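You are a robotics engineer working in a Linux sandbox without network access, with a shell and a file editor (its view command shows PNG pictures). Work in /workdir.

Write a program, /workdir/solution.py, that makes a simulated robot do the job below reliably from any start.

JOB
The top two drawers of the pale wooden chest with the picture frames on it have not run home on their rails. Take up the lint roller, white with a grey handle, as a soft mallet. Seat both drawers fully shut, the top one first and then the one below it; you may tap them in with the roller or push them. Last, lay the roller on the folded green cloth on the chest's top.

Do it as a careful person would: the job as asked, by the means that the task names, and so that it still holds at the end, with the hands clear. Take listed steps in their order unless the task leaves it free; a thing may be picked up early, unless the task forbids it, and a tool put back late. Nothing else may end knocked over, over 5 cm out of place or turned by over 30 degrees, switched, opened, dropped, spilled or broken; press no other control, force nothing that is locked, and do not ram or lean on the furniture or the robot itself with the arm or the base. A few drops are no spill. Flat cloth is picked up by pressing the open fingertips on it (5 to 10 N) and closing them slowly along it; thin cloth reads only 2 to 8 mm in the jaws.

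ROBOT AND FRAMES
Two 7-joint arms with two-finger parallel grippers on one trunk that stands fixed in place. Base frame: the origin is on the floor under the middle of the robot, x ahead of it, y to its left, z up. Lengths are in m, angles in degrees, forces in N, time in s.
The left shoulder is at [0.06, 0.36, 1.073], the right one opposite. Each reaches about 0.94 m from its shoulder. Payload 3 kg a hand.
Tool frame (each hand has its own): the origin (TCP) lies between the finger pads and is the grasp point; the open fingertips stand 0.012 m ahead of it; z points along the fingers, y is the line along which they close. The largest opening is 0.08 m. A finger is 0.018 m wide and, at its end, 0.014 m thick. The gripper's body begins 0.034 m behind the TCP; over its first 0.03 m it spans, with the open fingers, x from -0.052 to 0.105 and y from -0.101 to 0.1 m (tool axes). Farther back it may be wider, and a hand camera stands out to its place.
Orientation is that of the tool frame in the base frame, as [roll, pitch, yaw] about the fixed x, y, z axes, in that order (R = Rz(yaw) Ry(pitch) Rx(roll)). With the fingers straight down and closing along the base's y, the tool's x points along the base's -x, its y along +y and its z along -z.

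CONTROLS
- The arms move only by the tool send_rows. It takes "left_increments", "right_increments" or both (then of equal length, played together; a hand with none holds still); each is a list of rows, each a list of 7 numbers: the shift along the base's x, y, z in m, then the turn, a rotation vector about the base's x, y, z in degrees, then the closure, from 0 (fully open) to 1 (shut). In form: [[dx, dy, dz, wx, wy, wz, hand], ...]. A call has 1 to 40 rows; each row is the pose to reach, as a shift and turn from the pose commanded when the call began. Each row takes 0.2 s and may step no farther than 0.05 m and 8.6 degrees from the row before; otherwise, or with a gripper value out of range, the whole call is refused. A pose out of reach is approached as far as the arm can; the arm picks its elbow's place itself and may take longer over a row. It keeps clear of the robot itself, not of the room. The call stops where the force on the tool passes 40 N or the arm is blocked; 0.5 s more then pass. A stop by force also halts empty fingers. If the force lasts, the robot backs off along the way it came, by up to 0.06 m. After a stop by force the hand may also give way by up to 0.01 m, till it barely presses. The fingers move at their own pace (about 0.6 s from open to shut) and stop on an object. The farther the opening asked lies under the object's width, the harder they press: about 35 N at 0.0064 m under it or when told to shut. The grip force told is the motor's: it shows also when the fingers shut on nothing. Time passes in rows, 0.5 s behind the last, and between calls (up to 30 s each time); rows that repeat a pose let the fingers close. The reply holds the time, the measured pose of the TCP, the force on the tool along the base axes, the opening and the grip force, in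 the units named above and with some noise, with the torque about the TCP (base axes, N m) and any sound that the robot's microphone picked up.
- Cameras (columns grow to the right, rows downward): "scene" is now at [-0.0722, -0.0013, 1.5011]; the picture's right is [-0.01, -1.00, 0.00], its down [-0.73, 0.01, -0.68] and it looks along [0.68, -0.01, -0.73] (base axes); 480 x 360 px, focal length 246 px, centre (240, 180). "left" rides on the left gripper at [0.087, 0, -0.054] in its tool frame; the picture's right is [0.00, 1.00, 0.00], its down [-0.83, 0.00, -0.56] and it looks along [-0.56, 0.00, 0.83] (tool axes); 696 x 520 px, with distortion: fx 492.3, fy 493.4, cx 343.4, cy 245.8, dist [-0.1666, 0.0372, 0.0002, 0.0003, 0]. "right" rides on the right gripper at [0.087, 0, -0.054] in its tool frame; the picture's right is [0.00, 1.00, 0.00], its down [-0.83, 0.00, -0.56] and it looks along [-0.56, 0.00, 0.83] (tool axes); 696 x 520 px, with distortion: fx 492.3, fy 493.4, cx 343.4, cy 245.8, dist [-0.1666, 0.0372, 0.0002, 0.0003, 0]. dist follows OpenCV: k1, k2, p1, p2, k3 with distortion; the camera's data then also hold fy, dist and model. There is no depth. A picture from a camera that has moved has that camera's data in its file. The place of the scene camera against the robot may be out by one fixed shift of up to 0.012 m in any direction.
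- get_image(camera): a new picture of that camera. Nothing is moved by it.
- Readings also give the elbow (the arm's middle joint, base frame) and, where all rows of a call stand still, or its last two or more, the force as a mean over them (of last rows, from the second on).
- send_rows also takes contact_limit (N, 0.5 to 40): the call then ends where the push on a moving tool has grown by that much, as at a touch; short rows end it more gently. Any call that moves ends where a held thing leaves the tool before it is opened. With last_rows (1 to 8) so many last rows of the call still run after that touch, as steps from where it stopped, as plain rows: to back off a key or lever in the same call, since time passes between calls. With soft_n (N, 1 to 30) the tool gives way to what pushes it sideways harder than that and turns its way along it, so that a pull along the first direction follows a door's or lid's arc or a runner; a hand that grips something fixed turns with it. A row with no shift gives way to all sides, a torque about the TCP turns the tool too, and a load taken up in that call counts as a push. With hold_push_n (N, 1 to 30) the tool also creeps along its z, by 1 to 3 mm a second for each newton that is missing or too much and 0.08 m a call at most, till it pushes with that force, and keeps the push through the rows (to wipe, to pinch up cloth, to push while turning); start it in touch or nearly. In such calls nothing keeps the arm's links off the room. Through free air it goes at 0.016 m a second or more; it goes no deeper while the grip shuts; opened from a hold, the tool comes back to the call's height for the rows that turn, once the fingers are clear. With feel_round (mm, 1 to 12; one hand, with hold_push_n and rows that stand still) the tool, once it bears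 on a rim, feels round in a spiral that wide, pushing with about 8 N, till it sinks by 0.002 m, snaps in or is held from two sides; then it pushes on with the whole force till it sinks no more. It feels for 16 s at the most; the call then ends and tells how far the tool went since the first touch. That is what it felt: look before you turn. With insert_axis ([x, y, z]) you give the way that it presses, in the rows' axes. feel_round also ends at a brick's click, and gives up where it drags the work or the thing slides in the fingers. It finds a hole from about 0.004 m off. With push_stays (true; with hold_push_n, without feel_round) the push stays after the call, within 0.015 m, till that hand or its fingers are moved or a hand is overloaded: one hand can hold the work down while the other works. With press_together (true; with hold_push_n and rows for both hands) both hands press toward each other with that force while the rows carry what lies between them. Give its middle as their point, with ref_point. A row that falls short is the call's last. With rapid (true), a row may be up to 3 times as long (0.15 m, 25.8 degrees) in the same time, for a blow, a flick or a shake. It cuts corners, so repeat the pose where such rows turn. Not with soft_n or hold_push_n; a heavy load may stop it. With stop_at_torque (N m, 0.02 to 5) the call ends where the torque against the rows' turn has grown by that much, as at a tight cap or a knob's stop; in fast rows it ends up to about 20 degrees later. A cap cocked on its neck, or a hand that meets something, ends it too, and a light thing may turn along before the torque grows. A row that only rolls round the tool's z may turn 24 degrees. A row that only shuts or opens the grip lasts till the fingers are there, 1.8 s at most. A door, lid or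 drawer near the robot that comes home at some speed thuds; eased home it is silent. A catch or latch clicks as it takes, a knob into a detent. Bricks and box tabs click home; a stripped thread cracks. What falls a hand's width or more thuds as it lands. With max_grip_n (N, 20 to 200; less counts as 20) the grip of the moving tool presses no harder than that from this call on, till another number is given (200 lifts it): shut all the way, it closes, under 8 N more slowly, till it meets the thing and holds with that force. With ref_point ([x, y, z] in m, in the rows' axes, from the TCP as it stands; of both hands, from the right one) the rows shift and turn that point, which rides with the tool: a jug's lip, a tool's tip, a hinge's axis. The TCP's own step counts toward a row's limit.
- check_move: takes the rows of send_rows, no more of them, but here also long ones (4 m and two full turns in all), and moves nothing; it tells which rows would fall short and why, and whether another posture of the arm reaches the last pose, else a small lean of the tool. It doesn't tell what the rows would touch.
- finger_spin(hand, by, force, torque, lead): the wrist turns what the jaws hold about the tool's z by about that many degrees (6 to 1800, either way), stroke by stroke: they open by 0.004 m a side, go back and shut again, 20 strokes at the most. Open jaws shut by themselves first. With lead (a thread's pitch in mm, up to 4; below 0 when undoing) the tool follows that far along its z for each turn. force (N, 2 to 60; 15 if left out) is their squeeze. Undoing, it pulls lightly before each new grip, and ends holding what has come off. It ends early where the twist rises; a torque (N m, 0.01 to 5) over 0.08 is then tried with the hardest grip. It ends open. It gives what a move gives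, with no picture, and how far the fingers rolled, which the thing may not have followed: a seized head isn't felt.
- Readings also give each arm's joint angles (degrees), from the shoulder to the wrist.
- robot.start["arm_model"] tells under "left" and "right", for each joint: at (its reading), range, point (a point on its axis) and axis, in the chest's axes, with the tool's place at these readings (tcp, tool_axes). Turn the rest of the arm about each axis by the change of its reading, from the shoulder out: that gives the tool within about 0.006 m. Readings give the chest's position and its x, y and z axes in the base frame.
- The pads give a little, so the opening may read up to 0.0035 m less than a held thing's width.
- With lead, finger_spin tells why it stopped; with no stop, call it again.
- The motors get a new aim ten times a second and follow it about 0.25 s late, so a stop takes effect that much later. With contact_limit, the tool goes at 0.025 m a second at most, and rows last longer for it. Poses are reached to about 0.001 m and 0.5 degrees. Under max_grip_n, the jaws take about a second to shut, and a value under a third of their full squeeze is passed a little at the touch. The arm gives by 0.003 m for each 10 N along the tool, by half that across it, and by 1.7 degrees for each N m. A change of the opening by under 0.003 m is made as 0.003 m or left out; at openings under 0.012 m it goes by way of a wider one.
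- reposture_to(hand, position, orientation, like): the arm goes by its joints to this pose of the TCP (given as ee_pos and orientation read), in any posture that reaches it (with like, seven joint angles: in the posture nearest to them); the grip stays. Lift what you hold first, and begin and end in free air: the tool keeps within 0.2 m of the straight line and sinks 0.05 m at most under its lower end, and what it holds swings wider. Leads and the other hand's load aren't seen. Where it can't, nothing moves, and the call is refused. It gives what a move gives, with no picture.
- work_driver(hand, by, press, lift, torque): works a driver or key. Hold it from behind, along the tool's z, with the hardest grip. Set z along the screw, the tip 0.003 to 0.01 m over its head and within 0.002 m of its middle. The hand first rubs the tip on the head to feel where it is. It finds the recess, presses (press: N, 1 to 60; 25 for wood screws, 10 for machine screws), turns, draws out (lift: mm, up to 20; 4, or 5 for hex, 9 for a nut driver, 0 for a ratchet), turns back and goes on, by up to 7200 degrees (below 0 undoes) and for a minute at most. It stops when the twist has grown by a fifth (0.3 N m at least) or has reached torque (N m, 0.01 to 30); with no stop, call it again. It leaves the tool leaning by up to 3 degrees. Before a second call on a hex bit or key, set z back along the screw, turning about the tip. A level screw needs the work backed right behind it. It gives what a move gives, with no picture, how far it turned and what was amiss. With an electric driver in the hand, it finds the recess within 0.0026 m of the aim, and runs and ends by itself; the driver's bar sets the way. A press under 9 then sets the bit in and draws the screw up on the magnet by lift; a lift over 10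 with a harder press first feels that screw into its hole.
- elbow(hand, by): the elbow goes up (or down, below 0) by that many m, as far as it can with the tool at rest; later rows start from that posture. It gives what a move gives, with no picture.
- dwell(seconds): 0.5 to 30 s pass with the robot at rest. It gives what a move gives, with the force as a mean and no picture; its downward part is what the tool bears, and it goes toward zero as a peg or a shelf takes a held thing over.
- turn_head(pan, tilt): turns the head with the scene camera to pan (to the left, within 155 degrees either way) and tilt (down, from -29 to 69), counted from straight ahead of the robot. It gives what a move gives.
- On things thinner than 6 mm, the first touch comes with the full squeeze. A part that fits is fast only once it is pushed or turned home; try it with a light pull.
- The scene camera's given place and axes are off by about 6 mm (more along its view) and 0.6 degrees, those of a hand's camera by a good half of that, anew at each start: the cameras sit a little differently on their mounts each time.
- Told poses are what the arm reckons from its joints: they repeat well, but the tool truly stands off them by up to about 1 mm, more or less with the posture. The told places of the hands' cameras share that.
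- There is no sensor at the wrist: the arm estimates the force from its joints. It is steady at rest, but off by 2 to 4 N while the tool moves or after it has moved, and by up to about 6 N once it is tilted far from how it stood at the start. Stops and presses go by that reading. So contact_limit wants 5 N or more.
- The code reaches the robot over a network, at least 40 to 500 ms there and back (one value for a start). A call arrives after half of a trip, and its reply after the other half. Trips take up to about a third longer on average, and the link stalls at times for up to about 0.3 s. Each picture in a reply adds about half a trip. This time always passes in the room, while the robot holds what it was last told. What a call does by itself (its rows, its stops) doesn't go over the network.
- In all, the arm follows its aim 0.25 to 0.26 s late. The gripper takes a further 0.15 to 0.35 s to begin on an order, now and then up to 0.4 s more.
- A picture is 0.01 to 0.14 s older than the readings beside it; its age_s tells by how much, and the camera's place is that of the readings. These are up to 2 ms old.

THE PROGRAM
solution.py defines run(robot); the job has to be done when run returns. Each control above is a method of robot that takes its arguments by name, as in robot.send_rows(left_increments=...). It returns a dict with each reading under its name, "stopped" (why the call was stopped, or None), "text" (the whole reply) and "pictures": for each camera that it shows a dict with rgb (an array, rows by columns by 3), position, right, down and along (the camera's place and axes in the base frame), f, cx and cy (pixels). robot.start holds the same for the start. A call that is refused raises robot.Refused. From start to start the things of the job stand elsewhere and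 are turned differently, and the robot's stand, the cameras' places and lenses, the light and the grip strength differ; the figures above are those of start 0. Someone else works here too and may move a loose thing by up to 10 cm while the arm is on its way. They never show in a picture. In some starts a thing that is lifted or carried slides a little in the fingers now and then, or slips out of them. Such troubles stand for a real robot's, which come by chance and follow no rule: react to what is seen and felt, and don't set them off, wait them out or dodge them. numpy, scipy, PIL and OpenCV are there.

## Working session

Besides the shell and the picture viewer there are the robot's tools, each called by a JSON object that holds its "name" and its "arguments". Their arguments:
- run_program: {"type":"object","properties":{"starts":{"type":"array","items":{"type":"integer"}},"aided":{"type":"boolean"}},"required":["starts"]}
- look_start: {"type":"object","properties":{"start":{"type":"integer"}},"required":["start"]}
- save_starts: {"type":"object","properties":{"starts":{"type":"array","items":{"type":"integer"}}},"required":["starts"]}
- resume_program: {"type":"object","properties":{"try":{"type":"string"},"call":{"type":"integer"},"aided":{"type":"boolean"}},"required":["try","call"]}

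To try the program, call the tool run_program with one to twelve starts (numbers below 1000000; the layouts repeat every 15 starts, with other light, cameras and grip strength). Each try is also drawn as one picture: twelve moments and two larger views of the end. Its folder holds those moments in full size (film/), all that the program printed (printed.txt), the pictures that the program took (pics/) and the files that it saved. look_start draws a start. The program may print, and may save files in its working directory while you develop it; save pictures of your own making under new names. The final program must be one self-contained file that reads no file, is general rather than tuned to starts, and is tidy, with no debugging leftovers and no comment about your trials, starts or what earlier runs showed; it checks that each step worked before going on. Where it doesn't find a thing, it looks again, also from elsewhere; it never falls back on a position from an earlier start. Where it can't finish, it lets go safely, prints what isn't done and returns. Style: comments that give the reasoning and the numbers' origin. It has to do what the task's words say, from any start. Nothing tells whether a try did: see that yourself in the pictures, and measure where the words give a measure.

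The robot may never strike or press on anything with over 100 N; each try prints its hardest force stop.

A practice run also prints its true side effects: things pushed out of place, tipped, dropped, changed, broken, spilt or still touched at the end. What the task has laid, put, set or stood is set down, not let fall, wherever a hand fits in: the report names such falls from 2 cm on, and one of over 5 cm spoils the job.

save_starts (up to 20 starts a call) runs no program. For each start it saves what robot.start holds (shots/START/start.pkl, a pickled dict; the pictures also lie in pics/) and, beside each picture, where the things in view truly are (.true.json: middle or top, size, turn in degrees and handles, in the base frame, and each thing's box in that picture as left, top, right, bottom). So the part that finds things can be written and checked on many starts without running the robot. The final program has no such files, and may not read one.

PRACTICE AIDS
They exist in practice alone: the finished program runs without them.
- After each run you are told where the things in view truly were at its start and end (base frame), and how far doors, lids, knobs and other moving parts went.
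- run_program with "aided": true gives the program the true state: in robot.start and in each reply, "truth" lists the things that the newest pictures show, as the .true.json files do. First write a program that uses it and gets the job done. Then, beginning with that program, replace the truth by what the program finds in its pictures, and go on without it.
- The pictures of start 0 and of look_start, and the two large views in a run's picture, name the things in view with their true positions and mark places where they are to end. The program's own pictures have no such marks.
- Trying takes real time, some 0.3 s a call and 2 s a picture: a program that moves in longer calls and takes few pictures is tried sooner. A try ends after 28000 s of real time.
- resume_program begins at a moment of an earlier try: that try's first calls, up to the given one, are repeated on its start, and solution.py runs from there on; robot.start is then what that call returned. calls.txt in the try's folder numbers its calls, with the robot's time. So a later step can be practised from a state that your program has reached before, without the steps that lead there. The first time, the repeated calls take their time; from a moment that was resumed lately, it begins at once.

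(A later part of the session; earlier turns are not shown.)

```bash
cd /workdir; cat src/p1.py
```

```text
# --------------------------------------------------------------------------- pictures

# A colour is told by its chroma, the logarithms of red and of blue over green, which shade
# leaves alone. These are medians over pictures in different light; each scatters by about 0.06.
TINTS = {"wood": (0.155, -0.32), "grey": (0.01, -0.02), "blue": (-0.23, 0.03),
         "pink": (0.28, -0.19), "green": (-0.45, -0.55)}


class Picture:
    """A camera's picture, with maps of it that can be read at points in the room."""

    def __init__(self, data, cast=0.0):
        self.data, self.cast = data, cast
        self.eye = np.array(data["position"], float)
        self.axes = np.array([data["right"], data["down"], data["along"]], float)
        log = np.log(cv2.GaussianBlur(np.float32(data["rgb"]), (0, 0), 0.8) + 10.0)   # 10 damps noise
        self.light = log.mean(axis=2)
        self.chroma = log[..., ::2] - log[..., 1:2]

    def project(self, points):
        """Columns and rows of the points; NaN for those behind the camera."""
        d = self.data
        x, y, z = np.moveaxis((points - self.eye) @ self.axes.T, -1, 0)
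        z = np.where(z > 0.005, z, np.nan)
        x, y = x / z, y / z
        r2 = np.minimum(x * x + y * y, 3.0)     # far outside, the lens model would fold back
        k1, k2, _, _, k3 = d.get("dist", np.zeros(5))   # the tangential part is under 0.5 px
        bend = 1.0 + r2 * (k1 + r2 * (k2 + r2 * k3))
        return d["f"] * bend * x + d["cx"], d.get("fy", d["f"]) * bend * y + d["cy"]

    def read(self, image, points, unseen=0.0):
        """Values of a map of this picture at the points."""
        col, row = self.project(points)
        return map_coordinates(image, np.nan_to_num([row, col], nan=-1.0), order=1, cval=unseen)

    def measure_cast(self, chest):
        """Takes the colour cast from the chest's top, if enough of that is in view."""
        top = on_top(chest, 0.01) + TOP * UP
        chroma = np.array([self.read(self.chroma[..., i], top, np.nan) for i in (0, 1)]).T
        chroma = chroma[np.isfinite(chroma[:, 0])]
        if len(chroma) > len(top) / 4:
            # What lies on the wood is colder than it, so take the warmer half. Only about half
            # of the wood's shift is a cast; the rest is saturation, which leaves grey alone.
            warmer = chroma[np.argsort(chroma[:, 0] - chroma[:, 1])[len(chroma) // 2:]]
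            self.cast = (np.median(warmer, axis=0) - TINTS["wood"]) / 2

    @cached_property
    def tints(self):
        """For each tint, a map of how surely (0 to 1) it is the one nearest to a pixel."""
        centres = np.float32(np.array(list(TINTS.values())) + self.cast)
        distances = ((self.chroma - centres[:, None, None]) ** 2).sum(axis=-1)
        return dict(zip(TINTS, softmax(-distances / 0.015, axis=0)))

    @cached_property
    def lines(self):
        return line_maps(self.light, 0.03)


def line_maps(light, faint):
    """Maps of three kinds of lines, as complex numbers: a normal's angle and a strength up to 1.

    "step" points to the brighter side. "edge" (a step either way) and "gap" (a thin dark
    line) hold twice the angle, so that both of their sides agree. Grain and clutter point
    everywhere and average out. A slope of `faint` a pixel is where noise ends.
    """
    def slope(image):
        return np.nan_to_num(np.gradient(image, axis=1) + 1j * np.gradient(image, axis=0))

    def capped(field):
        return field / np.sqrt(np.abs(field) ** 2 + faint ** 2)

    first = slope(light)
    maps = {"step": capped(first), "edge": capped(first) ** 2, "gap": capped(slope(first))}
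    return {kind: np.complex64(gaussian_filter(field, 0.8)) for kind, field in maps.items()}


def agreement(kind, field, direction):
    """How well a line map fits lines in this direction (a step is brighter a quarter turn on)."""
    normal = 1j * np.exp(1j * np.angle(direction))
    return (field * np.complex64(normal if kind == "step" else normal ** 2).conj()).real


# --------------------------------------------------------------------------- the chest

def outline(**kinds):
    """A model: for each kind of line, points 0.025 m apart on its lines and their directions."""
    model = {}
    for kind, lines in kinds.items():
        points, directions = [], []
        for a, b in np.array(lines, float):
            count = round(np.linalg.norm(b - a) / 0.025)
            points += [a + (b - a) * (i + 0.5) / count for i in range(count)]
            directions += [unit(b - a)] * count
        model[kind] = np.array(points), np.array(directions)
    return model


def across(y, z):
    return (-HALF_WIDTH, y, z), (HALF_WIDTH, y, z)


def sides(start, end):
    return [((x, *start), (x, *end)) for x in (-HALF_WIDTH, HALF_WIDTH)]


# The light top ends at the dark inside of the drawer. The upper edge of a drawer's front is
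# dark as well, and ends at its light face.
CARCASS = outline(
    step=[across(0.0, TOP)[::-1], across(0.0, TOP - BOARD)[::-1]],
    gap=[across(FACE, z) for z in LOWER_GAPS],
    edge=[across(-DEPTH, TOP), *sides((0.0, TOP), (-DEPTH, TOP)), *sides((FACE, 0.1), (FACE, 0.6))])
FRONTS = [outline(step=[across(FACE, high)], edge=sides((FACE, low), (FACE, high)))
          for low, high in DRAWERS.values()]
TRAVEL = np.arange(-0.006, 0.1, 0.001)  # how far out a drawer is looked for


def line_match(pictures, spot, model, out=0.0):
    """The summed strength of the pictures' lines that lie along the model's."""
    total = 0.0
    for kind, (points, directions) in model.items():
        points = points + [0.0, out, 0.0]
        ends = spot.at(points), spot.at(points + 0.002 * directions)
        for picture in pictures:
            cols, rows = picture.project(np.array(ends))
            # Rows grow downward, which mirrors the picture against the plan: hence the minus.
            direction = -np.nan_to_num(cols[1] - cols[0] + 1j * (rows[1] - rows[0]))
            total += agreement(kind, picture.read(picture.lines[kind], ends[0]), direction).sum()
    return total


def chest_guesses(pictures, cloth):
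    """The best few places for a chest that has the cloth on its top, out of all turns.

    Each level line of the model is compared with the pictures as projected onto its own
    height, so moving the chest only shifts these maps against each other.
    """
    cell, half = 0.008, 80              # 80 cells reach from the origin to any corner
    span = cell * np.arange(-2 * half, 2 * half)
    xs, ys = np.meshgrid(cloth.x + span, cloth.y + span)
    origins = np.stack([xs, ys, 0 * xs], axis=-1)[half:-half, half:-half]
    # A cell is about a 70th of the distance; finer detail than that would only alias.
    soft = [cv2.GaussianBlur(p.light, (0, 0), p.data["f"] / 250) for p in pictures]

    @cache
    def maps(z):
        plane = np.stack([xs, ys, 0 * xs + z], axis=-1)
        views = [line_maps(p.read(light, plane, np.nan), 0.06) for p, light in zip(pictures, soft)]
        return {kind: sum(view[kind] for view in views) for kind in views[0]}

    def match(model, yaw):
        total = 0.0
        for kind, parts in model.items():
            for point, (dx, dy, dz) in zip(*(turn(yaw).apply(part) for part in parts)):
                if abs(dz) < 0.5:
                    col, row = half + np.rint(point[:2] / cell).astype(int)
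                    window = maps(round(point[2], 3))[kind][row:row + 2 * half, col:col + 2 * half]
                    total = total + agreement(kind, window, dx + 1j * dy)
        return total

    peaks = []
    for yaw in np.arange(0.0, 360.0, 2.0):
        shifts = np.rint(np.outer(TRAVEL[::8], turn(yaw).apply([0, -1, 0])[1::-1]) / cell).astype(int)
        fronts = sum(match(front, yaw) for front in FRONTS)
        total = match(CARCASS, yaw) + np.max([np.roll(fronts, s, axis=(0, 1)) for s in shifts], axis=0)
        x, y, _ = np.moveaxis((cloth.pose().p - origins) @ turn(yaw).as_matrix(), -1, 0)
        holds_cloth = (np.abs(x) < HALF_WIDTH - 0.04) & (np.abs(y + DEPTH / 2) < DEPTH / 2 - 0.04)
        # Seen edge-on, all lines of the front would fit a single upright in the room.
        faces_robot = -origins @ turn(yaw).apply([0, 1, 0]) > 0.15
        total[~(holds_cloth & faces_robot)] = -np.inf
        best = np.unravel_index(total.argmax(), total.shape)
        peaks.append((total[best], Spot(*origins[best][:2], yaw)))
    return [spot for _, spot in sorted(peaks, reverse=True)[:4]]


def fit_chest(pictures, guess):
    """How well the chest's lines match near the guess, and its place there."""
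    def score(spot, outs):
        return line_match(pictures, spot, CARCASS) + sum(
            line_match(pictures, spot, front, out) for front, out in zip(FRONTS, outs))

    # The lines are thin and have parallel neighbours, so a climb alone would stick: first try
    # all shifts across the front, then all travels of the drawers, then all shifts along it.
    spot = max((guess.shifted(0.0, y, yaw) for y in np.arange(-0.03, 0.03, 0.002) for yaw in (-1, 0, 1)),
               key=lambda spot: line_match(pictures, spot, CARCASS))
    outs = [max(TRAVEL, key=lambda out: line_match(pictures, spot, front, out)) for front in FRONTS]
    spot = max((spot.shifted(x, 0.0, 0.0) for x in np.arange(-0.09, 0.09, 0.002)),
               key=lambda spot: score(spot, outs))
    best, match = climb(lambda k: score(Spot(*k[:3]), k[3:]), [*spot, *outs], [0.003, 0.003, 0.5, 0.003, 0.003])
    return match, Spot(*best[:3])


def brightening(picture, chest, y, z):
    """How much brighter the picture gets outward over a line across the chest's front.

    Plain brightness places an edge without bias, and the median ignores an arm in the way.
    """
    line = block((-0.28, 0.28), y, z, 0.01)
    inner, outer = (np.exp(picture.read(picture.light, chest.at(line + [0.0, by, 0.0]))) for by in (-0.002, 0.002))
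    return np.median(outer - inner)


def sighted(picture, chest):
    """The chest, shifted onto the top's lower front edge as this one camera sees it.

    Drawers that are measured against that are free of the error in the camera's mounting.
    """
    return min((chest.shifted(0.0, y, yaw) for y in np.arange(-0.02, 0.02, 0.0005) for yaw in np.arange(-1, 1.01, 0.1)),
               key=lambda spot: brightening(picture, spot, 0.0, TOP - BOARD))


def drawer_out(picture, chest, name):
    """How far the drawer stands out, by the upper edge of its face; good to about 2 mm."""
    return max(TRAVEL, key=lambda out: brightening(picture, chest, FACE + out, DRAWERS[name][1]))


# --------------------------------------------------------------------------- the loose things

def rims(width, height, offsets):
    """Points on the outlines of a level rectangle that is grown by each of the offsets."""
    square = block((-1, 1), (-1, 1), 0, 0.34)
    square = square[np.abs(square).max(axis=1) == 1]
    return np.vstack([square * [width / 2 + by, height / 2 + by, 0.0] for by in offsets])


def frame_marks(name):
    width, height, _, border = FRAMES[name]
    upright = Pose(TOP * UP, tilt(90.0 - FRAME_LEAN, 0.0))
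    inside, edge, outside = (
        upright.at(rims(width, height, border * np.array(offsets)) + [0.0, height / 2, 0.0])
        for offsets in ((-1.2, -1.8), (-0.2, -0.7), (0.3, 1.0)))
    if name == "beige":                 # its border is like the wood, but its picture is white
        return [("grey", 1.0, inside), ("grey", -1.0, edge), ("wood", -0.5, inside), ("blue", -0.5, inside)]
    return [(name, 1.0, edge), (name, -1.0, outside)]


def roller_marks(height):
    head, handle = (0.02, 0.1), (-0.095, -0.015)
    beside = [block(xs, side * y, height, 0.02) for xs, y in ((head, 0.042), (handle, 0.027))
              for side in (-1, 1)]
    return [("grey", 0.5, block(head, (-0.016, 0.016), height, 0.02)),
            ("grey", 0.5, block(handle, 0.0, height, 0.02)),
            ("grey", -1.0, np.vstack([*beside, [(-0.125, 0.0, height), (0.135, 0.0, height)]]))]


# Marks say which tint is wanted (weight > 0) or unwanted at which points of a thing's frame.
# A perfect match in one picture scores 1; what is hidden or out of view scores 0.
# The cloth's sides are green too, so from any side its green is centred on its mid height.
CLOTH_INSIDE, CLOTH_OUTSIDE = (rims(CLOTH_SIDE, CLOTH_SIDE, offsets) + (TOP + CLOTH_TOP) / 2 * UP
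                               for offsets in ((-0.004, -0.015, -0.04), (0.008, 0.02, 0.04)))
CLOTH_MARKS = [("green", 1.0, CLOTH_INSIDE), ("wood", -0.5, CLOTH_INSIDE), ("green", -1.0, CLOTH_OUTSIDE)]


def tint_match(pictures, marks, origins, yaw):
    """The marks' score at each of the origins, summed over the pictures."""
    return sum(weight * p.read(p.tints[tint], origins[:, None] + turn(yaw).apply(points)).mean(axis=1)
               for tint, weight, points in marks for p in pictures)


def scan(pictures, marks, origins, yaws):
    """The spot where the marks fit best, and its score."""
    scores = np.array([tint_match(pictures, marks, origins, yaw) for yaw in yaws])
    i, j = np.unravel_index(scores.argmax(), scores.shape)
    best, score = climb(lambda k: tint_match(pictures, marks, np.array([[*k[:2], 0.0]]), k[2])[0],
                        [*origins[j, :2], yaws[i]], [0.008, 0.008, 6.0])
    return Spot(*best), score


def on_top(chest, step):
    return chest.at(block((-HALF_WIDTH, HALF_WIDTH), (-DEPTH, 0.0), 0.0, step))


def find_cloth(pictures, origins):
    cloth, score = scan(pictures, CLOTH_MARKS, origins, range(0, 90, 30))
    return cloth if score > 0.5 else None


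def find_frames(pictures, chest):
    """The frames in view, each by the middle of its lower front edge. They face into the room."""
    yaws = chest.yaw + np.arange(90, 271, 20)
    found = {name: scan(pictures, frame_marks(name), on_top(chest, 0.015), yaws) for name in FRAMES}
    return {name: spot for name, (spot, score) in found.items() if score > 0.15}


def silhouette(picture, roller):
    """The mask of the pixels that the roller covers at this pose."""
    xs, widths = np.array(PROFILE).T[:, :, None]
    heights = np.where(widths < HEAD_RADIUS, np.minimum(widths, HANDLE_HEIGHT / 2), widths)
    around = np.linspace(0.0, 2 * np.pi, 24, endpoint=False)
    points = np.stack(np.broadcast_arrays(xs, widths * np.cos(around), heights * np.sin(around)), axis=-1)
    rings = np.stack(picture.project(points @ roller.R.as_matrix().T + roller.p), axis=-1)
    mask = np.zeros(picture.light.shape, np.uint8)
    for pair in np.concatenate([rings[:-1], rings[1:]], axis=1):
        if np.abs(pair).max() < 4000:   # else it lies beside or behind the camera
            cv2.fillConvexPoly(mask, cv2.convexHull(np.int32(pair * 16)), 1, shift=4)
    return mask


def fit_outline(picture, pose_of, guesses, steps):
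    """The values for which the roller's pose fits best, and the share of its outline that shows.

    The map is the grey less its own blur. So only the contrast at the outline counts, and
    grey things behind the roller cannot draw it toward them.
    """
    def sharp(image):                   # the blur spans about 4 mm on the roller
        return image - cv2.GaussianBlur(image, (0, 0), 0.004 * picture.data["f"] / distance)

    def score(values):
        mask = silhouette(picture, pose_of(*values))
        return cv2.mean(contrast, mask)[0] * cv2.countNonZero(mask)

    distance = np.linalg.norm(pose_of(*guesses[0]).p - picture.eye)
    contrast = sharp(picture.tints["grey"])
    best = max(guesses, key=score)
    for _ in range(2):                  # the second climb mends a simplex that collapsed early
        best, match = climb(score, best, steps)
    mask = np.float32(silhouette(picture, pose_of(*best)))
    return best, match / max((mask * sharp(mask)).sum(), 1.0)


def fit_roller(picture, guess):
    """The lying roller's pose near the guess, and the share of its outline that shows there."""
    def lying(*spot):
        return Spot(*spot).pose(guess.p[2])

    spot, share = fit_outline(picture, lying, [(*guess.p[:2], guess.yaw)], [0.004, 0.004, 2.0])
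    return lying(*spot), share


def fit_droop(picture, waist, yaw):
    """How far the head of the roller that is held there hangs down, and the share that shows."""
    def held(droop, slide, rise):       # the rise takes up the error in the camera's mounting
        R = turn(yaw) * tilt(0.0, -droop)
        return Pose(waist + R.apply([slide - WAIST, 0.0, rise]), R)

    # The hand's body stops the roller 15 degrees up or 45 down, and the head 0.023 m back.
    guesses = list(product(range(-15, 52, 4), np.arange(-0.02, 0.021, 0.01), (-0.01, 0.0, 0.01)))
    (droop, _, _), share = fit_outline(picture, held, guesses, [2.0, 0.003, 0.003])
    return droop, share


def over_cloth(cloth, point, margin=0.0):
    return np.abs(cloth.local(point)[:2]).max() < CLOTH_SIDE / 2 - margin


def find_roller(picture, chest, cloth):
    """The pose of the roller on the chest's top, or on the cloth if its head lies over that."""
    guess, score = scan([picture], roller_marks(TOP + HEAD_RADIUS), on_top(chest, 0.01), range(0, 360, 10))
    roller = guess.pose(TOP + HEAD_RADIUS)
    if over_cloth(cloth, roller.at(HEAD)):      # then it is higher, and nearer along the same ray
        ray = picture.eye - roller.p
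        roller = roller.moved(ray / ray[2] * (CLOTH_TOP - TOP))
    roller, share = fit_roller(picture, roller)
    # The roller scores near 1 and shows over half of its outline; other grey things show less.
    return roller if score > 0.6 and share > 0.35 else None
```

```bash
cd /workdir; cat src/p2.py
```

```text
# --------------------------------------------------------------------------- the arms

FINGERS_DOWN = Rotation.from_euler("y", 180, degrees=True)
CAMERA_AT, CAMERA_TILT = np.array([0.087, 0.0, -0.054]), 34.0   # a hand's camera on its tool
OPEN, HALF_OPEN, SHUT = 0.0, 0.35, 1.0  # half open leaves 0.014 m on each side of the waist
# The hand in its own frame: body, camera stalk, wrist and half open fingers.
HAND = np.vstack([block((-0.03, 0.03), (-0.102, 0.102), (-0.125, -0.034), 0.03),
                  block((-0.052, 0.112), (-0.018, 0.018), (-0.08, -0.045), 0.03),
                  block((-0.045, 0.045), (-0.045, 0.045), (-0.29, -0.125), 0.045),
                  block((-0.009, 0.009), (-0.04, 0.04), (-0.034, 0.012), 0.03)])
FULL_STRETCH = 0.705                    # from the shoulder to the wrist, with the elbow a little bent
WRIST_TURN = 150.0                      # the last joint's range to either side, less 14 to spare


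class Setback(Exception):
    """A step has not worked, so the job has to take stock."""


class DeadEnd(Exception):
    """Trying again would not help."""


class Arm:
    def __init__(self, robot, side, state):
        self.robot, self.side, self.state = robot, side, state
        self.closure, self.pressed_to = OPEN, None
        model = robot.start["arm_model"][side]
        self.shoulder = np.array(model["point"][0]) + robot.start["chest position"]
        # The hand's turn, from straight out, in the middle of the last joint's range.
        self.mid_turn = np.mean(model["range"][6]) * (1 if side == "left" else -1)

    @property
    def pose(self):
        return Pose(np.array(self.state[f"{self.side}_ee_pos"]),
                    Rotation.from_euler("xyz", self.state[f"{self.side}_orientation"], degrees=True))

    @property
    def commanded(self):
        """The pose from which rows count; only a load keeps the hand from it."""
        return self.pressed_to or self.pose

    @property
    def gap(self):
        return self.state[f"{self.side}_finger_gap"]

    def homeward(self, point):
        """The level direction from a point to the shoulder."""
        return unit((self.shoulder - point) * [1.0, 1.0, 0.0])

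    def mid_yaw(self, pose):
        return heading(pose.p - self.shoulder) + self.mid_turn

    def yaw_and_lean(self, pose):
        """The hand's turn about the vertical, counted so that it never passes the joint's stop."""
        R = pose.R * FINGERS_DOWN.inv()
        yaw = np.degrees(2 * np.arctan2(*R.as_quat()[2:]))
        middle = self.mid_yaw(pose)
        return np.array([middle + wrap(yaw - middle), *(turn(-yaw) * R).as_rotvec(degrees=True)])

    def path(self, way, step, spin=7.0, start=None):
        """Poses on straight lines through the way's, at most step and spin apart."""
        poses = []
        for a, b in zip([start or self.commanded, *way], way):
            from_a, to_b = self.yaw_and_lean(a), self.yaw_and_lean(b)
            count = int(max(np.linalg.norm(b.p - a.p) / step, np.linalg.norm(to_b - from_a) / spin)) + 1
            for t in np.arange(1, count + 1) / count:
                yaw, *lean = from_a + t * (to_b - from_a)
                poses.append(Pose(a.p + t * (b.p - a.p),
                                  turn(yaw) * Rotation.from_rotvec(lean, degrees=True) * FINGERS_DOWN))
        return poses

    def rows(self, poses):
        now = self.commanded
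        rows = [[*(pose.p - now.p), *(pose.R * now.R.inv()).as_rotvec(degrees=True), self.closure] for pose in poses]
        return {f"{self.side}_increments": np.array(rows).tolist()}

    def stretch(self, pose):
        """The distance from the shoulder to the wrist, 0.207 m behind and 0.088 m beside the TCP."""
        axis = pose.R.apply(UP)
        wrist = pose.p - 0.207 * axis - self.shoulder
        return np.hypot(np.linalg.norm(np.cross(wrist, axis)) - 0.088, wrist @ axis)

    def twist(self, pose):
        """How far the last joint is from the middle of its range."""
        return abs(self.yaw_and_lean(pose)[0] - self.mid_yaw(pose))

    def in_range(self, way):
        """A quick test of reach, for sorting out many ways."""
        return all(self.stretch(pose) < FULL_STRETCH and self.twist(pose) < WRIST_TURN for pose in way)

    def reaches(self, way):
        if not self.in_range(way):
            return False
        return "would fall short" not in self.robot.check_move(**self.rows(self.path(way, 0.4, 60.0)))["text"]

    def send(self, poses, **options):
        """Plays up to 40 poses in one call, and tells why that was stopped, if it was."""
        try:
            self.state.update(self.robot.send_rows(**self.rows(poses), **options))
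        except self.robot.Refused as why:
            raise Setback(f"a move was refused ({why})") from why
        self.pressed_to = None
        return self.state["stopped"]

    def feel(self, poses, limit):
        """A move that ends where the push has grown by the limit. Tells whether it ended so."""
        if self.send(poses, contact_limit=limit):
            return True
        self.pressed_to = poses[-1]
        return False

    def go(self, way, step=0.03):
        """A move through free air, which has to arrive."""
        poses = self.path(way, step)
        for part in (poses[i:i + 40] for i in range(0, len(poses), 40)):
            stopped = self.send(part)
            if stopped or np.linalg.norm(self.pose.p - part[-1].p) > 0.015:
                raise Setback(stopped or f"the {self.side} hand fell short of its aim")

    def grip(self, closure):
        self.closure = closure
        self.send([self.pose] * 6)      # the fingers need up to 1.2 s, with their delay


def view(eye, target):
    """The hand's pose that puts its camera at the eye and aims it at the target."""
    ray = target - eye
    lean = np.degrees(np.arctan2(np.hypot(*ray[:2]), -ray[2])) - CAMERA_TILT
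    R = turn(heading(ray)) * tilt(0.0, lean) * FINGERS_DOWN
    return Pose(eye - R.apply(CAMERA_AT), R)


# The roller may pivot in the fingers at any time, head down. At 23 degrees its handle's tip meets
# the hand's camera, which as a rule stops it. Held the other way round it would pivot twice as
# far, so that hold only serves to turn it where it lies.
MOST_LEAN = 28.0                        # with more, the camera would be lower than the roller
SAG = 30.0                              # the pivoting that every move leaves room for
REACH = HALF_LENGTH - WAIST             # from the grip to the end of the head


class Hold(NamedTuple):
    """How the hand holds the roller's waist."""
    flip: float                         # 0 with the handle under the camera, 180 with the head
    lean: float                         # the hand's lean toward the handle's tip

    def tool(self, waist, yaw, roll=0.0, pitch=0.0):
        """The hand's pose for the roller at this place and turn, with its head raised by pitch."""
        return Pose(waist, turn(yaw) * tilt(roll, pitch) * tilt(0.0, self.lean) * turn(self.flip) * FINGERS_DOWN)

    def body(self):
        """Points of the hand and of the roller, both as taken and drooping, in the hand's frame."""
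        roller = block((-HALF_LENGTH - WAIST, REACH), *[(-HEAD_RADIUS, HEAD_RADIUS)] * 2, 0.052)
        return np.vstack([HAND, *(Hold(self.flip, droop).tool(np.zeros(3), 0.0).inverse().at(roller)
                                  for droop in (self.lean, SAG))])


# --------------------------------------------------------------------------- the job

CARRY = TOP + 0.13                      # at this height a fully drooping head clears the cloth
SKIM = 0.015                            # lifted so, the fingers and the handle clear the cloth
CLEAR = TOP + 0.22                      # here the hand's body passes over all frames
# High on the top drawer, so that a drooping head still misses the one below; and beside the knobs.
PUSH_HEIGHTS, PUSH_ASIDE = {"top": 0.985, "second": 0.845}, 0.12
PUSH_LIMITS = (30.0, 32.0, 34.0, 36.0)  # a drawer takes up to 25 N; the reading is good to 4 N
GIVE = 0.0006                           # across the tool the arm yields this far to each newton
SEATED = 0.0035                         # a shut drawer measures under this, with the camera's error


class Job:
    def __init__(self, robot):
        self.robot, self.state = robot, dict(robot.start)
        self.arms = [Arm(robot, side, self.state) for side in ("left", "right")]
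        self.casts, self.frames = {}, {}
        self.arm, self.watcher = self.arms
        self.chest = self.front = self.cloth = self.hold = self.taken_at = None
        self.limits = {name: list(PUSH_LIMITS) for name in DRAWERS}
        self.seated = dict.fromkeys(DRAWERS, False)
        self.laid = self.loose = False

    def look(self, camera):
        self.state.update(self.robot.get_image(camera=camera))
        return Picture(self.state["pictures"][camera], self.casts.get(camera, 0.0))

    def at(self, aside, out, height):
        """A point of the chest's frame, with x counted toward the working arm."""
        return self.chest.at([aside * np.sign(self.chest.local(self.arm.shoulder)[0]), out, height])

    # ----------------------------------------------------------------------- looking

    def find_chest(self):
        """Finds the chest from afar, takes both hands' cameras to it and fits it from there."""
        pictures = [Picture(data) for data in self.robot.start["pictures"].values()]
        for pan in (None, 0, 40, -40, 80, -80):
            if pan is not None:
                self.robot.turn_head(pan=pan, tilt=40)
                pictures.append(self.look("scene"))
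            cloth = find_cloth(pictures, block((0.1, 1.3), (-1.1, 1.1), 0.0, 0.025))
            if cloth is None:
                continue
            # The chest's lines match with 130 or more at either stage.
            match, self.chest = max(fit_chest(pictures, guess) for guess in chest_guesses(pictures, cloth))
            if match < 100:
                continue
            self.arm, self.watcher = sorted(self.arms, key=lambda arm: np.linalg.norm(arm.shoulder - cloth.pose().p))
            self.post_watcher()
            self.aim_at(self.at(0.17, -0.2, TOP))
            close = [self.look(self.watcher.side), self.look(self.arm.side)]
            match, self.chest = fit_chest(close, self.chest)
            if match > 110:
                self.front = sighted(close[0], self.chest)
                return
            pictures += close
        raise DeadEnd("the chest with the green cloth was not found")

    def post_watcher(self):
        """Puts the idle hand's camera before and above the fronts, out of the other arm's way."""
        places = product(np.arange(-0.3, 0.61, 0.05), (0.52, 0.58), (1.38, 1.33))
        for place in sorted(places, key=lambda p: abs(p[0] + 0.05) + p[1] - p[2]):
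            pose = view(self.at(*place), self.at(-0.05, 0.0, 0.97))
            roomy = np.linalg.norm((pose.p - self.watcher.shoulder)[:2]) > 0.28     # else it folds up
            if roomy and self.watcher.reaches([pose]):
                return self.watcher.go([pose])
        raise Setback("no place was found from which to watch the drawers")

    def aim_at(self, target, swing=0.0):
        """Aims the working hand's camera at a point of the top, from where it sees half of that."""
        self.arm.closure = OPEN
        for back in (0.28, 0.34, 0.22, 0.40, 0.16):
            pose = view(target + back * turn(swing).apply(self.arm.homeward(target)) + 0.39 * UP, target)
            if self.arm.reaches([pose]):
                return self.arm.go([pose])

    def survey(self):
        """Finds the cloth, the frames and the roller, from other places too if need be."""
        self.withdraw()
        for aside, out, swing in ((0.17, -0.2, 0), (0.17, -0.1, 35), (0.17, -0.3, -35), (0.0, -0.15, 0), (-0.15, -0.2, 0)):
            self.aim_at(self.at(aside, out, TOP), swing)
            pictures = {camera: self.look(camera) for camera in (self.arm.side, self.watcher.side, "scene")}
            for camera, picture in pictures.items():
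                picture.measure_cast(self.chest)
                self.casts[camera] = picture.cast
            own = pictures[self.arm.side]
            self.cloth = find_cloth([own], on_top(self.chest, 0.02)) or self.cloth
            roller = self.cloth and find_roller(own, self.chest, self.cloth)
            if roller:
                self.frames |= find_frames(pictures.values(), self.chest)
                return roller
        raise DeadEnd("the roller and the cloth were not both found on the chest")

    # ----------------------------------------------------------------------- planning

    def crowding(self, body, way):
        """A cost for passing the frames or the wall nearer than 0.03 m; 6 at a touch."""
        points = np.vstack([pose.at(body) for pose in self.arm.path(way, 0.04, 20.0, start=way[0])])
        gaps = [self.chest.local(points)[:, 1].min() + DEPTH]
        for name, spot in self.frames.items():
            width, height, depth, _ = FRAMES[name]
            x, y, z = (spot.local(points) - TOP * UP).T
            before = z * np.tan(np.radians(FRAME_LEAN)) - y
            beyond = np.array([np.abs(x) - width / 2, np.maximum(before, y - depth), z - height])
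            gaps.append((np.linalg.norm(beyond.clip(min=0.0), axis=0) + beyond.max(axis=0).clip(max=0.0)).min())
        return 200.0 * max(0.03 - min(gaps), 0.0)

    def turning_place(self, R):
        """Over the chest's near front corner, where the roller can be swung round freely."""
        return Pose(self.at(0.23, 0.10, CARRY), R)

    def way_up(self, pose):
        """From among the things on the top to above them, drawing in to stay within reach."""
        return [pose.moved(-0.06 * pose.R.apply(UP)),
                pose.moved((CLEAR - pose.p[2]) * UP + 0.1 * self.arm.homeward(pose.p))]

    def showing_place(self, height, R=None):
        """Before the fronts, clear of open drawers; by default upright, with the roller side-on."""
        along = heading(self.at(-1.0, 0.0, 0.0) - self.at(0.0, 0.0, 0.0))
        return Pose(self.at(0.2, 0.24, height), turn(along) * FINGERS_DOWN if R is None else R)

    def pushing(self, name, out):
        """The hand's pose with the roller level and its end this far before a shut drawer's face.

        Only a push along the roller cannot buckle it in the fingers. The end is wide enough to
        bear a slant of 11 degrees, and some of that is used to ease the wrist.
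        """
        waist = self.at(PUSH_ASIDE, FACE + REACH + out, PUSH_HEIGHTS[name])
        return min((self.hold.tool(waist, self.chest.yaw - 90.0 + slant) for slant in (-6, 6)), key=self.arm.twist)

    def layings(self, hold):
        """Ways to lay the roller on the cloth, as (cost, poses), best first.

        The cloth may be at the end of the arm's reach; leaning the hand brings the wrist nearer.
        """
        ways, body = [], hold.body()
        for yaw, roll, pitch, back in product(range(0, 360, 15), (0, -10, 10, -20, 20), (0, 7, 14), (0.015, 0.04)):
            # The head bears the weight, so it goes nearer to the cloth's middle than the handle.
            waist = Spot(self.cloth.x, self.cloth.y, yaw).at([WAIST - back, 0.0, CLOTH_TOP + HEAD_RADIUS])
            down = hold.tool(waist, yaw, roll, pitch)
            sag = REACH * np.sin(np.radians(SAG - hold.lean - pitch))
            way = [self.turning_place(down.R), down.moved(max(sag + 0.01, 0.045) * UP), down]
            if hold.lean + pitch <= MOST_LEAN and self.arm.in_range(way):
                off_diagonal = abs(wrap(4 * (yaw - self.cloth.yaw - 45.0))) / 360.0
                strain = 20.0 * max(self.arm.stretch(down) - 0.64, 0.0)
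                room = max(self.crowding(body, way), self.crowding(HAND, [down, *self.way_up(down)]))
                ways.append(((roll / 10) ** 2 + pitch / 7 + back / 0.0125 + off_diagonal + strain + room, way))
        return sorted(ways, key=lambda option: option[0])

    def swings(self, hold, roll, roller):
        """Ways to turn the roller about its head till it can be held the right way round."""
        ways, head = [], roller.at(HEAD)
        for by in range(-120, 121, 15):
            yaws = roller.yaw + by * np.linspace(0.0, 1.0, 4)
            waists = [head + turn(yaw).apply([WAIST, 0.0, 0.0] - HEAD) for yaw in yaws]
            way = [hold.tool(waist + SKIM * UP, yaw, roll) for waist, yaw in zip(waists, yaws)]
            again = Hold(0, 0).tool(waists[-1], yaws[-1])
            if self.arm.in_range([*way, again]):
                room = self.crowding(hold.body(), way) + self.crowding(HAND, [again, again.moved(0.09 * UP)])
                ways.append((abs(by) / 90 + max(self.arm.twist(again) - 110.0, 0.0) / 20 + room, way))
        return sorted(ways, key=lambda option: option[0])

    def plan_grasp(self, roller):
        """The hold and roll that keep best clear of the frames and suit what comes after."""
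        options = []
        for flip, lean in product((0, 180), (0, 10, -10)):
            hold = Hold(flip, lean)
            layings = self.layings(hold)[:1] if not flip else None
            for roll in (0, -8, 8, -16, 16):    # any more, and a fingertip would meet the top
                grasp = hold.tool(roller.at([WAIST, 0.0, 0.0]), roller.yaw, roll)
                way = [self.way_up(grasp)[1], grasp.moved(0.09 * UP), grasp]
                onward = [] if flip else [way[1], self.turning_place(grasp.R)]
                if self.arm.in_range(way + onward):
                    effort = flip / 45 + abs(lean) / 7 + abs(roll) / 12 + self.crowding(HAND, way + onward)
                    for cost, _ in self.swings(hold, roll, roller)[:1] if flip else layings:
                        options.append((effort + cost / 2, hold, roll, way, onward))
        for _, hold, roll, way, onward in sorted(options, key=lambda option: option[0]):
            if self.arm.reaches(way + onward):
                return hold, roll, way
        raise Setback("the roller is out of reach")

    # ----------------------------------------------------------------------- handling

    @property
    def holding(self):
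        return self.arm.closure == SHUT and self.arm.gap > 0.012    # half of the waist's width

    def carry(self, way, step=0.03):
        self.arm.go(way, step)
        if not self.holding:
            raise Setback("the roller has slipped out of the fingers")

    def withdraw(self):
        """Takes the hand, unturned, away from the drawers or up from the top."""
        if self.arm.closure == SHUT and not self.holding:
            self.arm.grip(HALF_OPEN)
        pose = self.arm.pose
        if pose.p[2] < TOP:
            self.arm.go([self.showing_place(pose.p[2], pose.R), self.showing_place(CARRY, pose.R)])
        elif self.holding:
            self.carry([pose.moved(max(CARRY - 0.02 - pose.p[2], 0.0) * UP), self.turning_place(pose.R)])
        elif pose.p[2] < CLEAR:
            self.arm.go(self.way_up(pose), 0.02)

    def check_roller(self, roller, least_share):
        """The roller's pose as the hand sees it now; someone may have moved it meanwhile."""
        seen, share = fit_roller(self.look(self.arm.side), roller)
        along, aside, _ = np.abs(roller.inverse().at(seen.at([WAIST, 0.0, 0.0])) - [WAIST, 0.0, 0.0])
        if share < least_share or along > 0.03 or aside > 0.012 or abs(wrap(seen.yaw - roller.yaw)) > 10.0:
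            raise Setback("the roller is not where it was seen")
        return seen

    def take(self, roller):
        self.hold, roll, (over, near, _) = self.plan_grasp(roller)
        self.arm.closure = HALF_OPEN
        self.arm.go([over, near])
        roller = self.check_roller(roller, 0.25)
        grasp = self.hold.tool(roller.at([WAIST, 0.0, 0.0]), roller.yaw, roll)
        self.arm.feel(self.arm.path([grasp.moved(0.05 * UP), grasp], 0.004), 8.0)
        if np.linalg.norm(self.arm.pose.p - grasp.p) > 0.008:       # the pads reach 0.012 m down
            raise Setback("the hand met something on its way down to the roller")
        self.check_roller(roller, 0.12)     # this close, only a piece of the outline shows
        self.arm.grip(SHUT)
        if not 0.017 < self.arm.gap < 0.0275:   # the waist reads 0.023, the rest of the handle 0.029
            self.arm.grip(HALF_OPEN)
            raise Setback("the fingers did not close on the roller's waist")
        self.taken_at = Pose(self.arm.pose.p, turn(roller.yaw) * tilt(roll, 0.0))
        self.laid = self.loose = False
        if self.hold.flip:
            self.turn_round(roller, roll)
        else:
            self.carry([grasp.moved(0.09 * UP)], 0.01)

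    def turn_round(self, roller, roll):
        """Swings the roller's handle round, just above the top, and lets go again."""
        way = next((way for _, way in self.swings(self.hold, roll, roller) if self.arm.reaches(way)), None)
        if way:
            self.arm.feel(self.arm.path(way, 0.01, 5.0), 10.0)
        self.set_down(self.arm.pose.moved((self.taken_at.p[2] - self.arm.pose.p[2]) * UP))

    def inspect(self):
        """Shows the roller to the watching camera and notes how it sits. Gives the picture."""
        if self.arm.pose.p[2] > TOP:
            self.carry([self.turning_place(self.arm.pose.R), self.showing_place(CARRY)])
        self.carry([self.showing_place(PUSH_HEIGHTS["top"])])
        picture = self.look(self.watcher.side)
        droop, share = fit_droop(picture, self.arm.pose.p, self.arm.pose.yaw + 180.0)
        if share > 0.25:                # the hand hides the handle, so about 0.45 shows
            self.hold = Hold(0, min(droop, MOST_LEAN))
            self.loose = droop > MOST_LEAN
        return picture

    def push(self, name, out, home):
        """Pushes a drawer that stands this far out, and tells whether the force stopped the hand."""
        if not self.limits[name]:
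            raise DeadEnd(f"the {name} drawer does not go home")
        limit = self.limits[name].pop(0)
        self.carry([self.pushing(name, home + out + 0.03)])
        # One call from free air, so that the limit counts from no force. The stop comes 0.25 s
        # late, so the end goes at 7 mm a second. It aims past home by what the arm gives, and by
        # 0.015 m for the roller's sliding back and the error in the chest's place.
        quick = self.arm.path([self.pushing(name, home + 0.01)], 0.025)
        slow = self.arm.path([self.pushing(name, home - GIVE * limit - 0.015)], 0.0014, start=quick[-1])
        return self.arm.feel(quick + slow, limit)

    def shut_drawers(self):
        """A drawer counts as seated once the force has stopped the hand and it is seen to be home."""
        picture, home = self.inspect(), 0.0
        for name in DRAWERS:
            while not self.seated[name]:
                if self.loose:
                    self.put_back()
                    raise Setback("the roller had pivoted too far in the fingers")
                stopped = self.push(name, drawer_out(picture, self.front, name), home)
                end = self.chest.local(self.arm.pose.p)[1] - FACE - REACH
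                self.carry([self.pushing(name, 0.06)])
                picture = self.inspect()
                out = drawer_out(picture, self.front, name)
                self.seated[name] = stopped and out < SEATED
                # A push that fell short tells where the hand will be once the drawer is home.
                home = 0.0 if self.seated[name] else np.clip(end - out, -0.025, 0.01)

    def set_down(self, pose):
        """Lowers the roller till it lies level at this pose of the hand, and lets go."""
        quick = self.arm.path([pose.moved(SKIM * UP)], 0.005)
        slow = self.arm.path([pose.moved(-0.025 * UP)], 0.002, start=quick[-1])     # even if the cloth is gone
        self.arm.feel(quick + slow, 6.0)
        for limit in (16.0, 24.0):      # a drooping head touches early; about 8 N pivots it back
            if self.holding and self.arm.pose.p[2] > pose.p[2] + 0.005:
                self.arm.feel(self.arm.path([pose], 0.0025), limit)
        if self.holding and self.arm.pose.p[2] > pose.p[2] + 0.012:
            raise Setback("something is in the way of setting the roller down")
        self.arm.grip(HALF_OPEN)

    def put_back(self):
        """Sets the roller down where it was taken."""
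        pose = Pose(self.taken_at.p, self.taken_at.R * self.hold.tool(np.zeros(3), 0.0).R)
        self.withdraw()
        self.carry([self.turning_place(pose.R), pose.moved(0.09 * UP)])
        self.set_down(pose)

    def lay(self):
        self.withdraw()
        self.carry([self.turning_place(self.arm.pose.R)])
        way = next((way for _, way in self.layings(self.hold) if self.arm.reaches(way)), None)
        if way is None:
            raise DeadEnd("the cloth is out of reach")
        self.carry(way[:2])
        self.set_down(way[2])

    # ----------------------------------------------------------------------- the whole

    def undone(self):
        return ([f"shutting the {name} drawer" for name in DRAWERS if not self.seated[name]]
                + ([] if self.laid else ["laying the roller on the cloth"]))

    def take_stock(self):
        """With the hand empty and clear, sees what is done. Gives the roller's pose."""
        roller = self.survey()
        picture = self.look(self.watcher.side)
        for name in DRAWERS:
            self.seated[name] = self.seated[name] and drawer_out(picture, self.front, name) < SEATED + 0.002
        self.laid = all(over_cloth(self.cloth, point, 0.012) for point in (roller.p, roller.at(HEAD)))
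        return roller

    def work(self):
        """Goes on from whatever state the things are found in, till it sees the job done."""
        for _ in range(10):
            try:
                if self.front is None:
                    self.find_chest()
                if self.holding:
                    self.withdraw()
                else:
                    roller = self.take_stock()
                    if not self.undone():
                        return
                    self.take(roller)
                if self.holding:
                    if not all(self.seated.values()):
                        self.shut_drawers()
                    self.lay()
            except Setback as why:
                print(f"Setback: {why}.")
        raise DeadEnd("there were too many setbacks")

    def let_go(self):
        """Puts a roller that is still held back where it was taken, and clears the hand away."""
        if self.taken_at is None:
            return
        try:
            if self.holding:
                self.put_back()
            self.withdraw()
        except Setback as why:
            print(f"The hand could not be cleared away: {why}.")


def run(robot):
    job = Job(robot)
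    try:
        job.work()
        print("Both drawers are shut and the roller lies on the cloth.")
    except DeadEnd as why:
        job.let_go()
        print(f"Stopped, because {why}. Not done: {', '.join(job.undone())}.")
```

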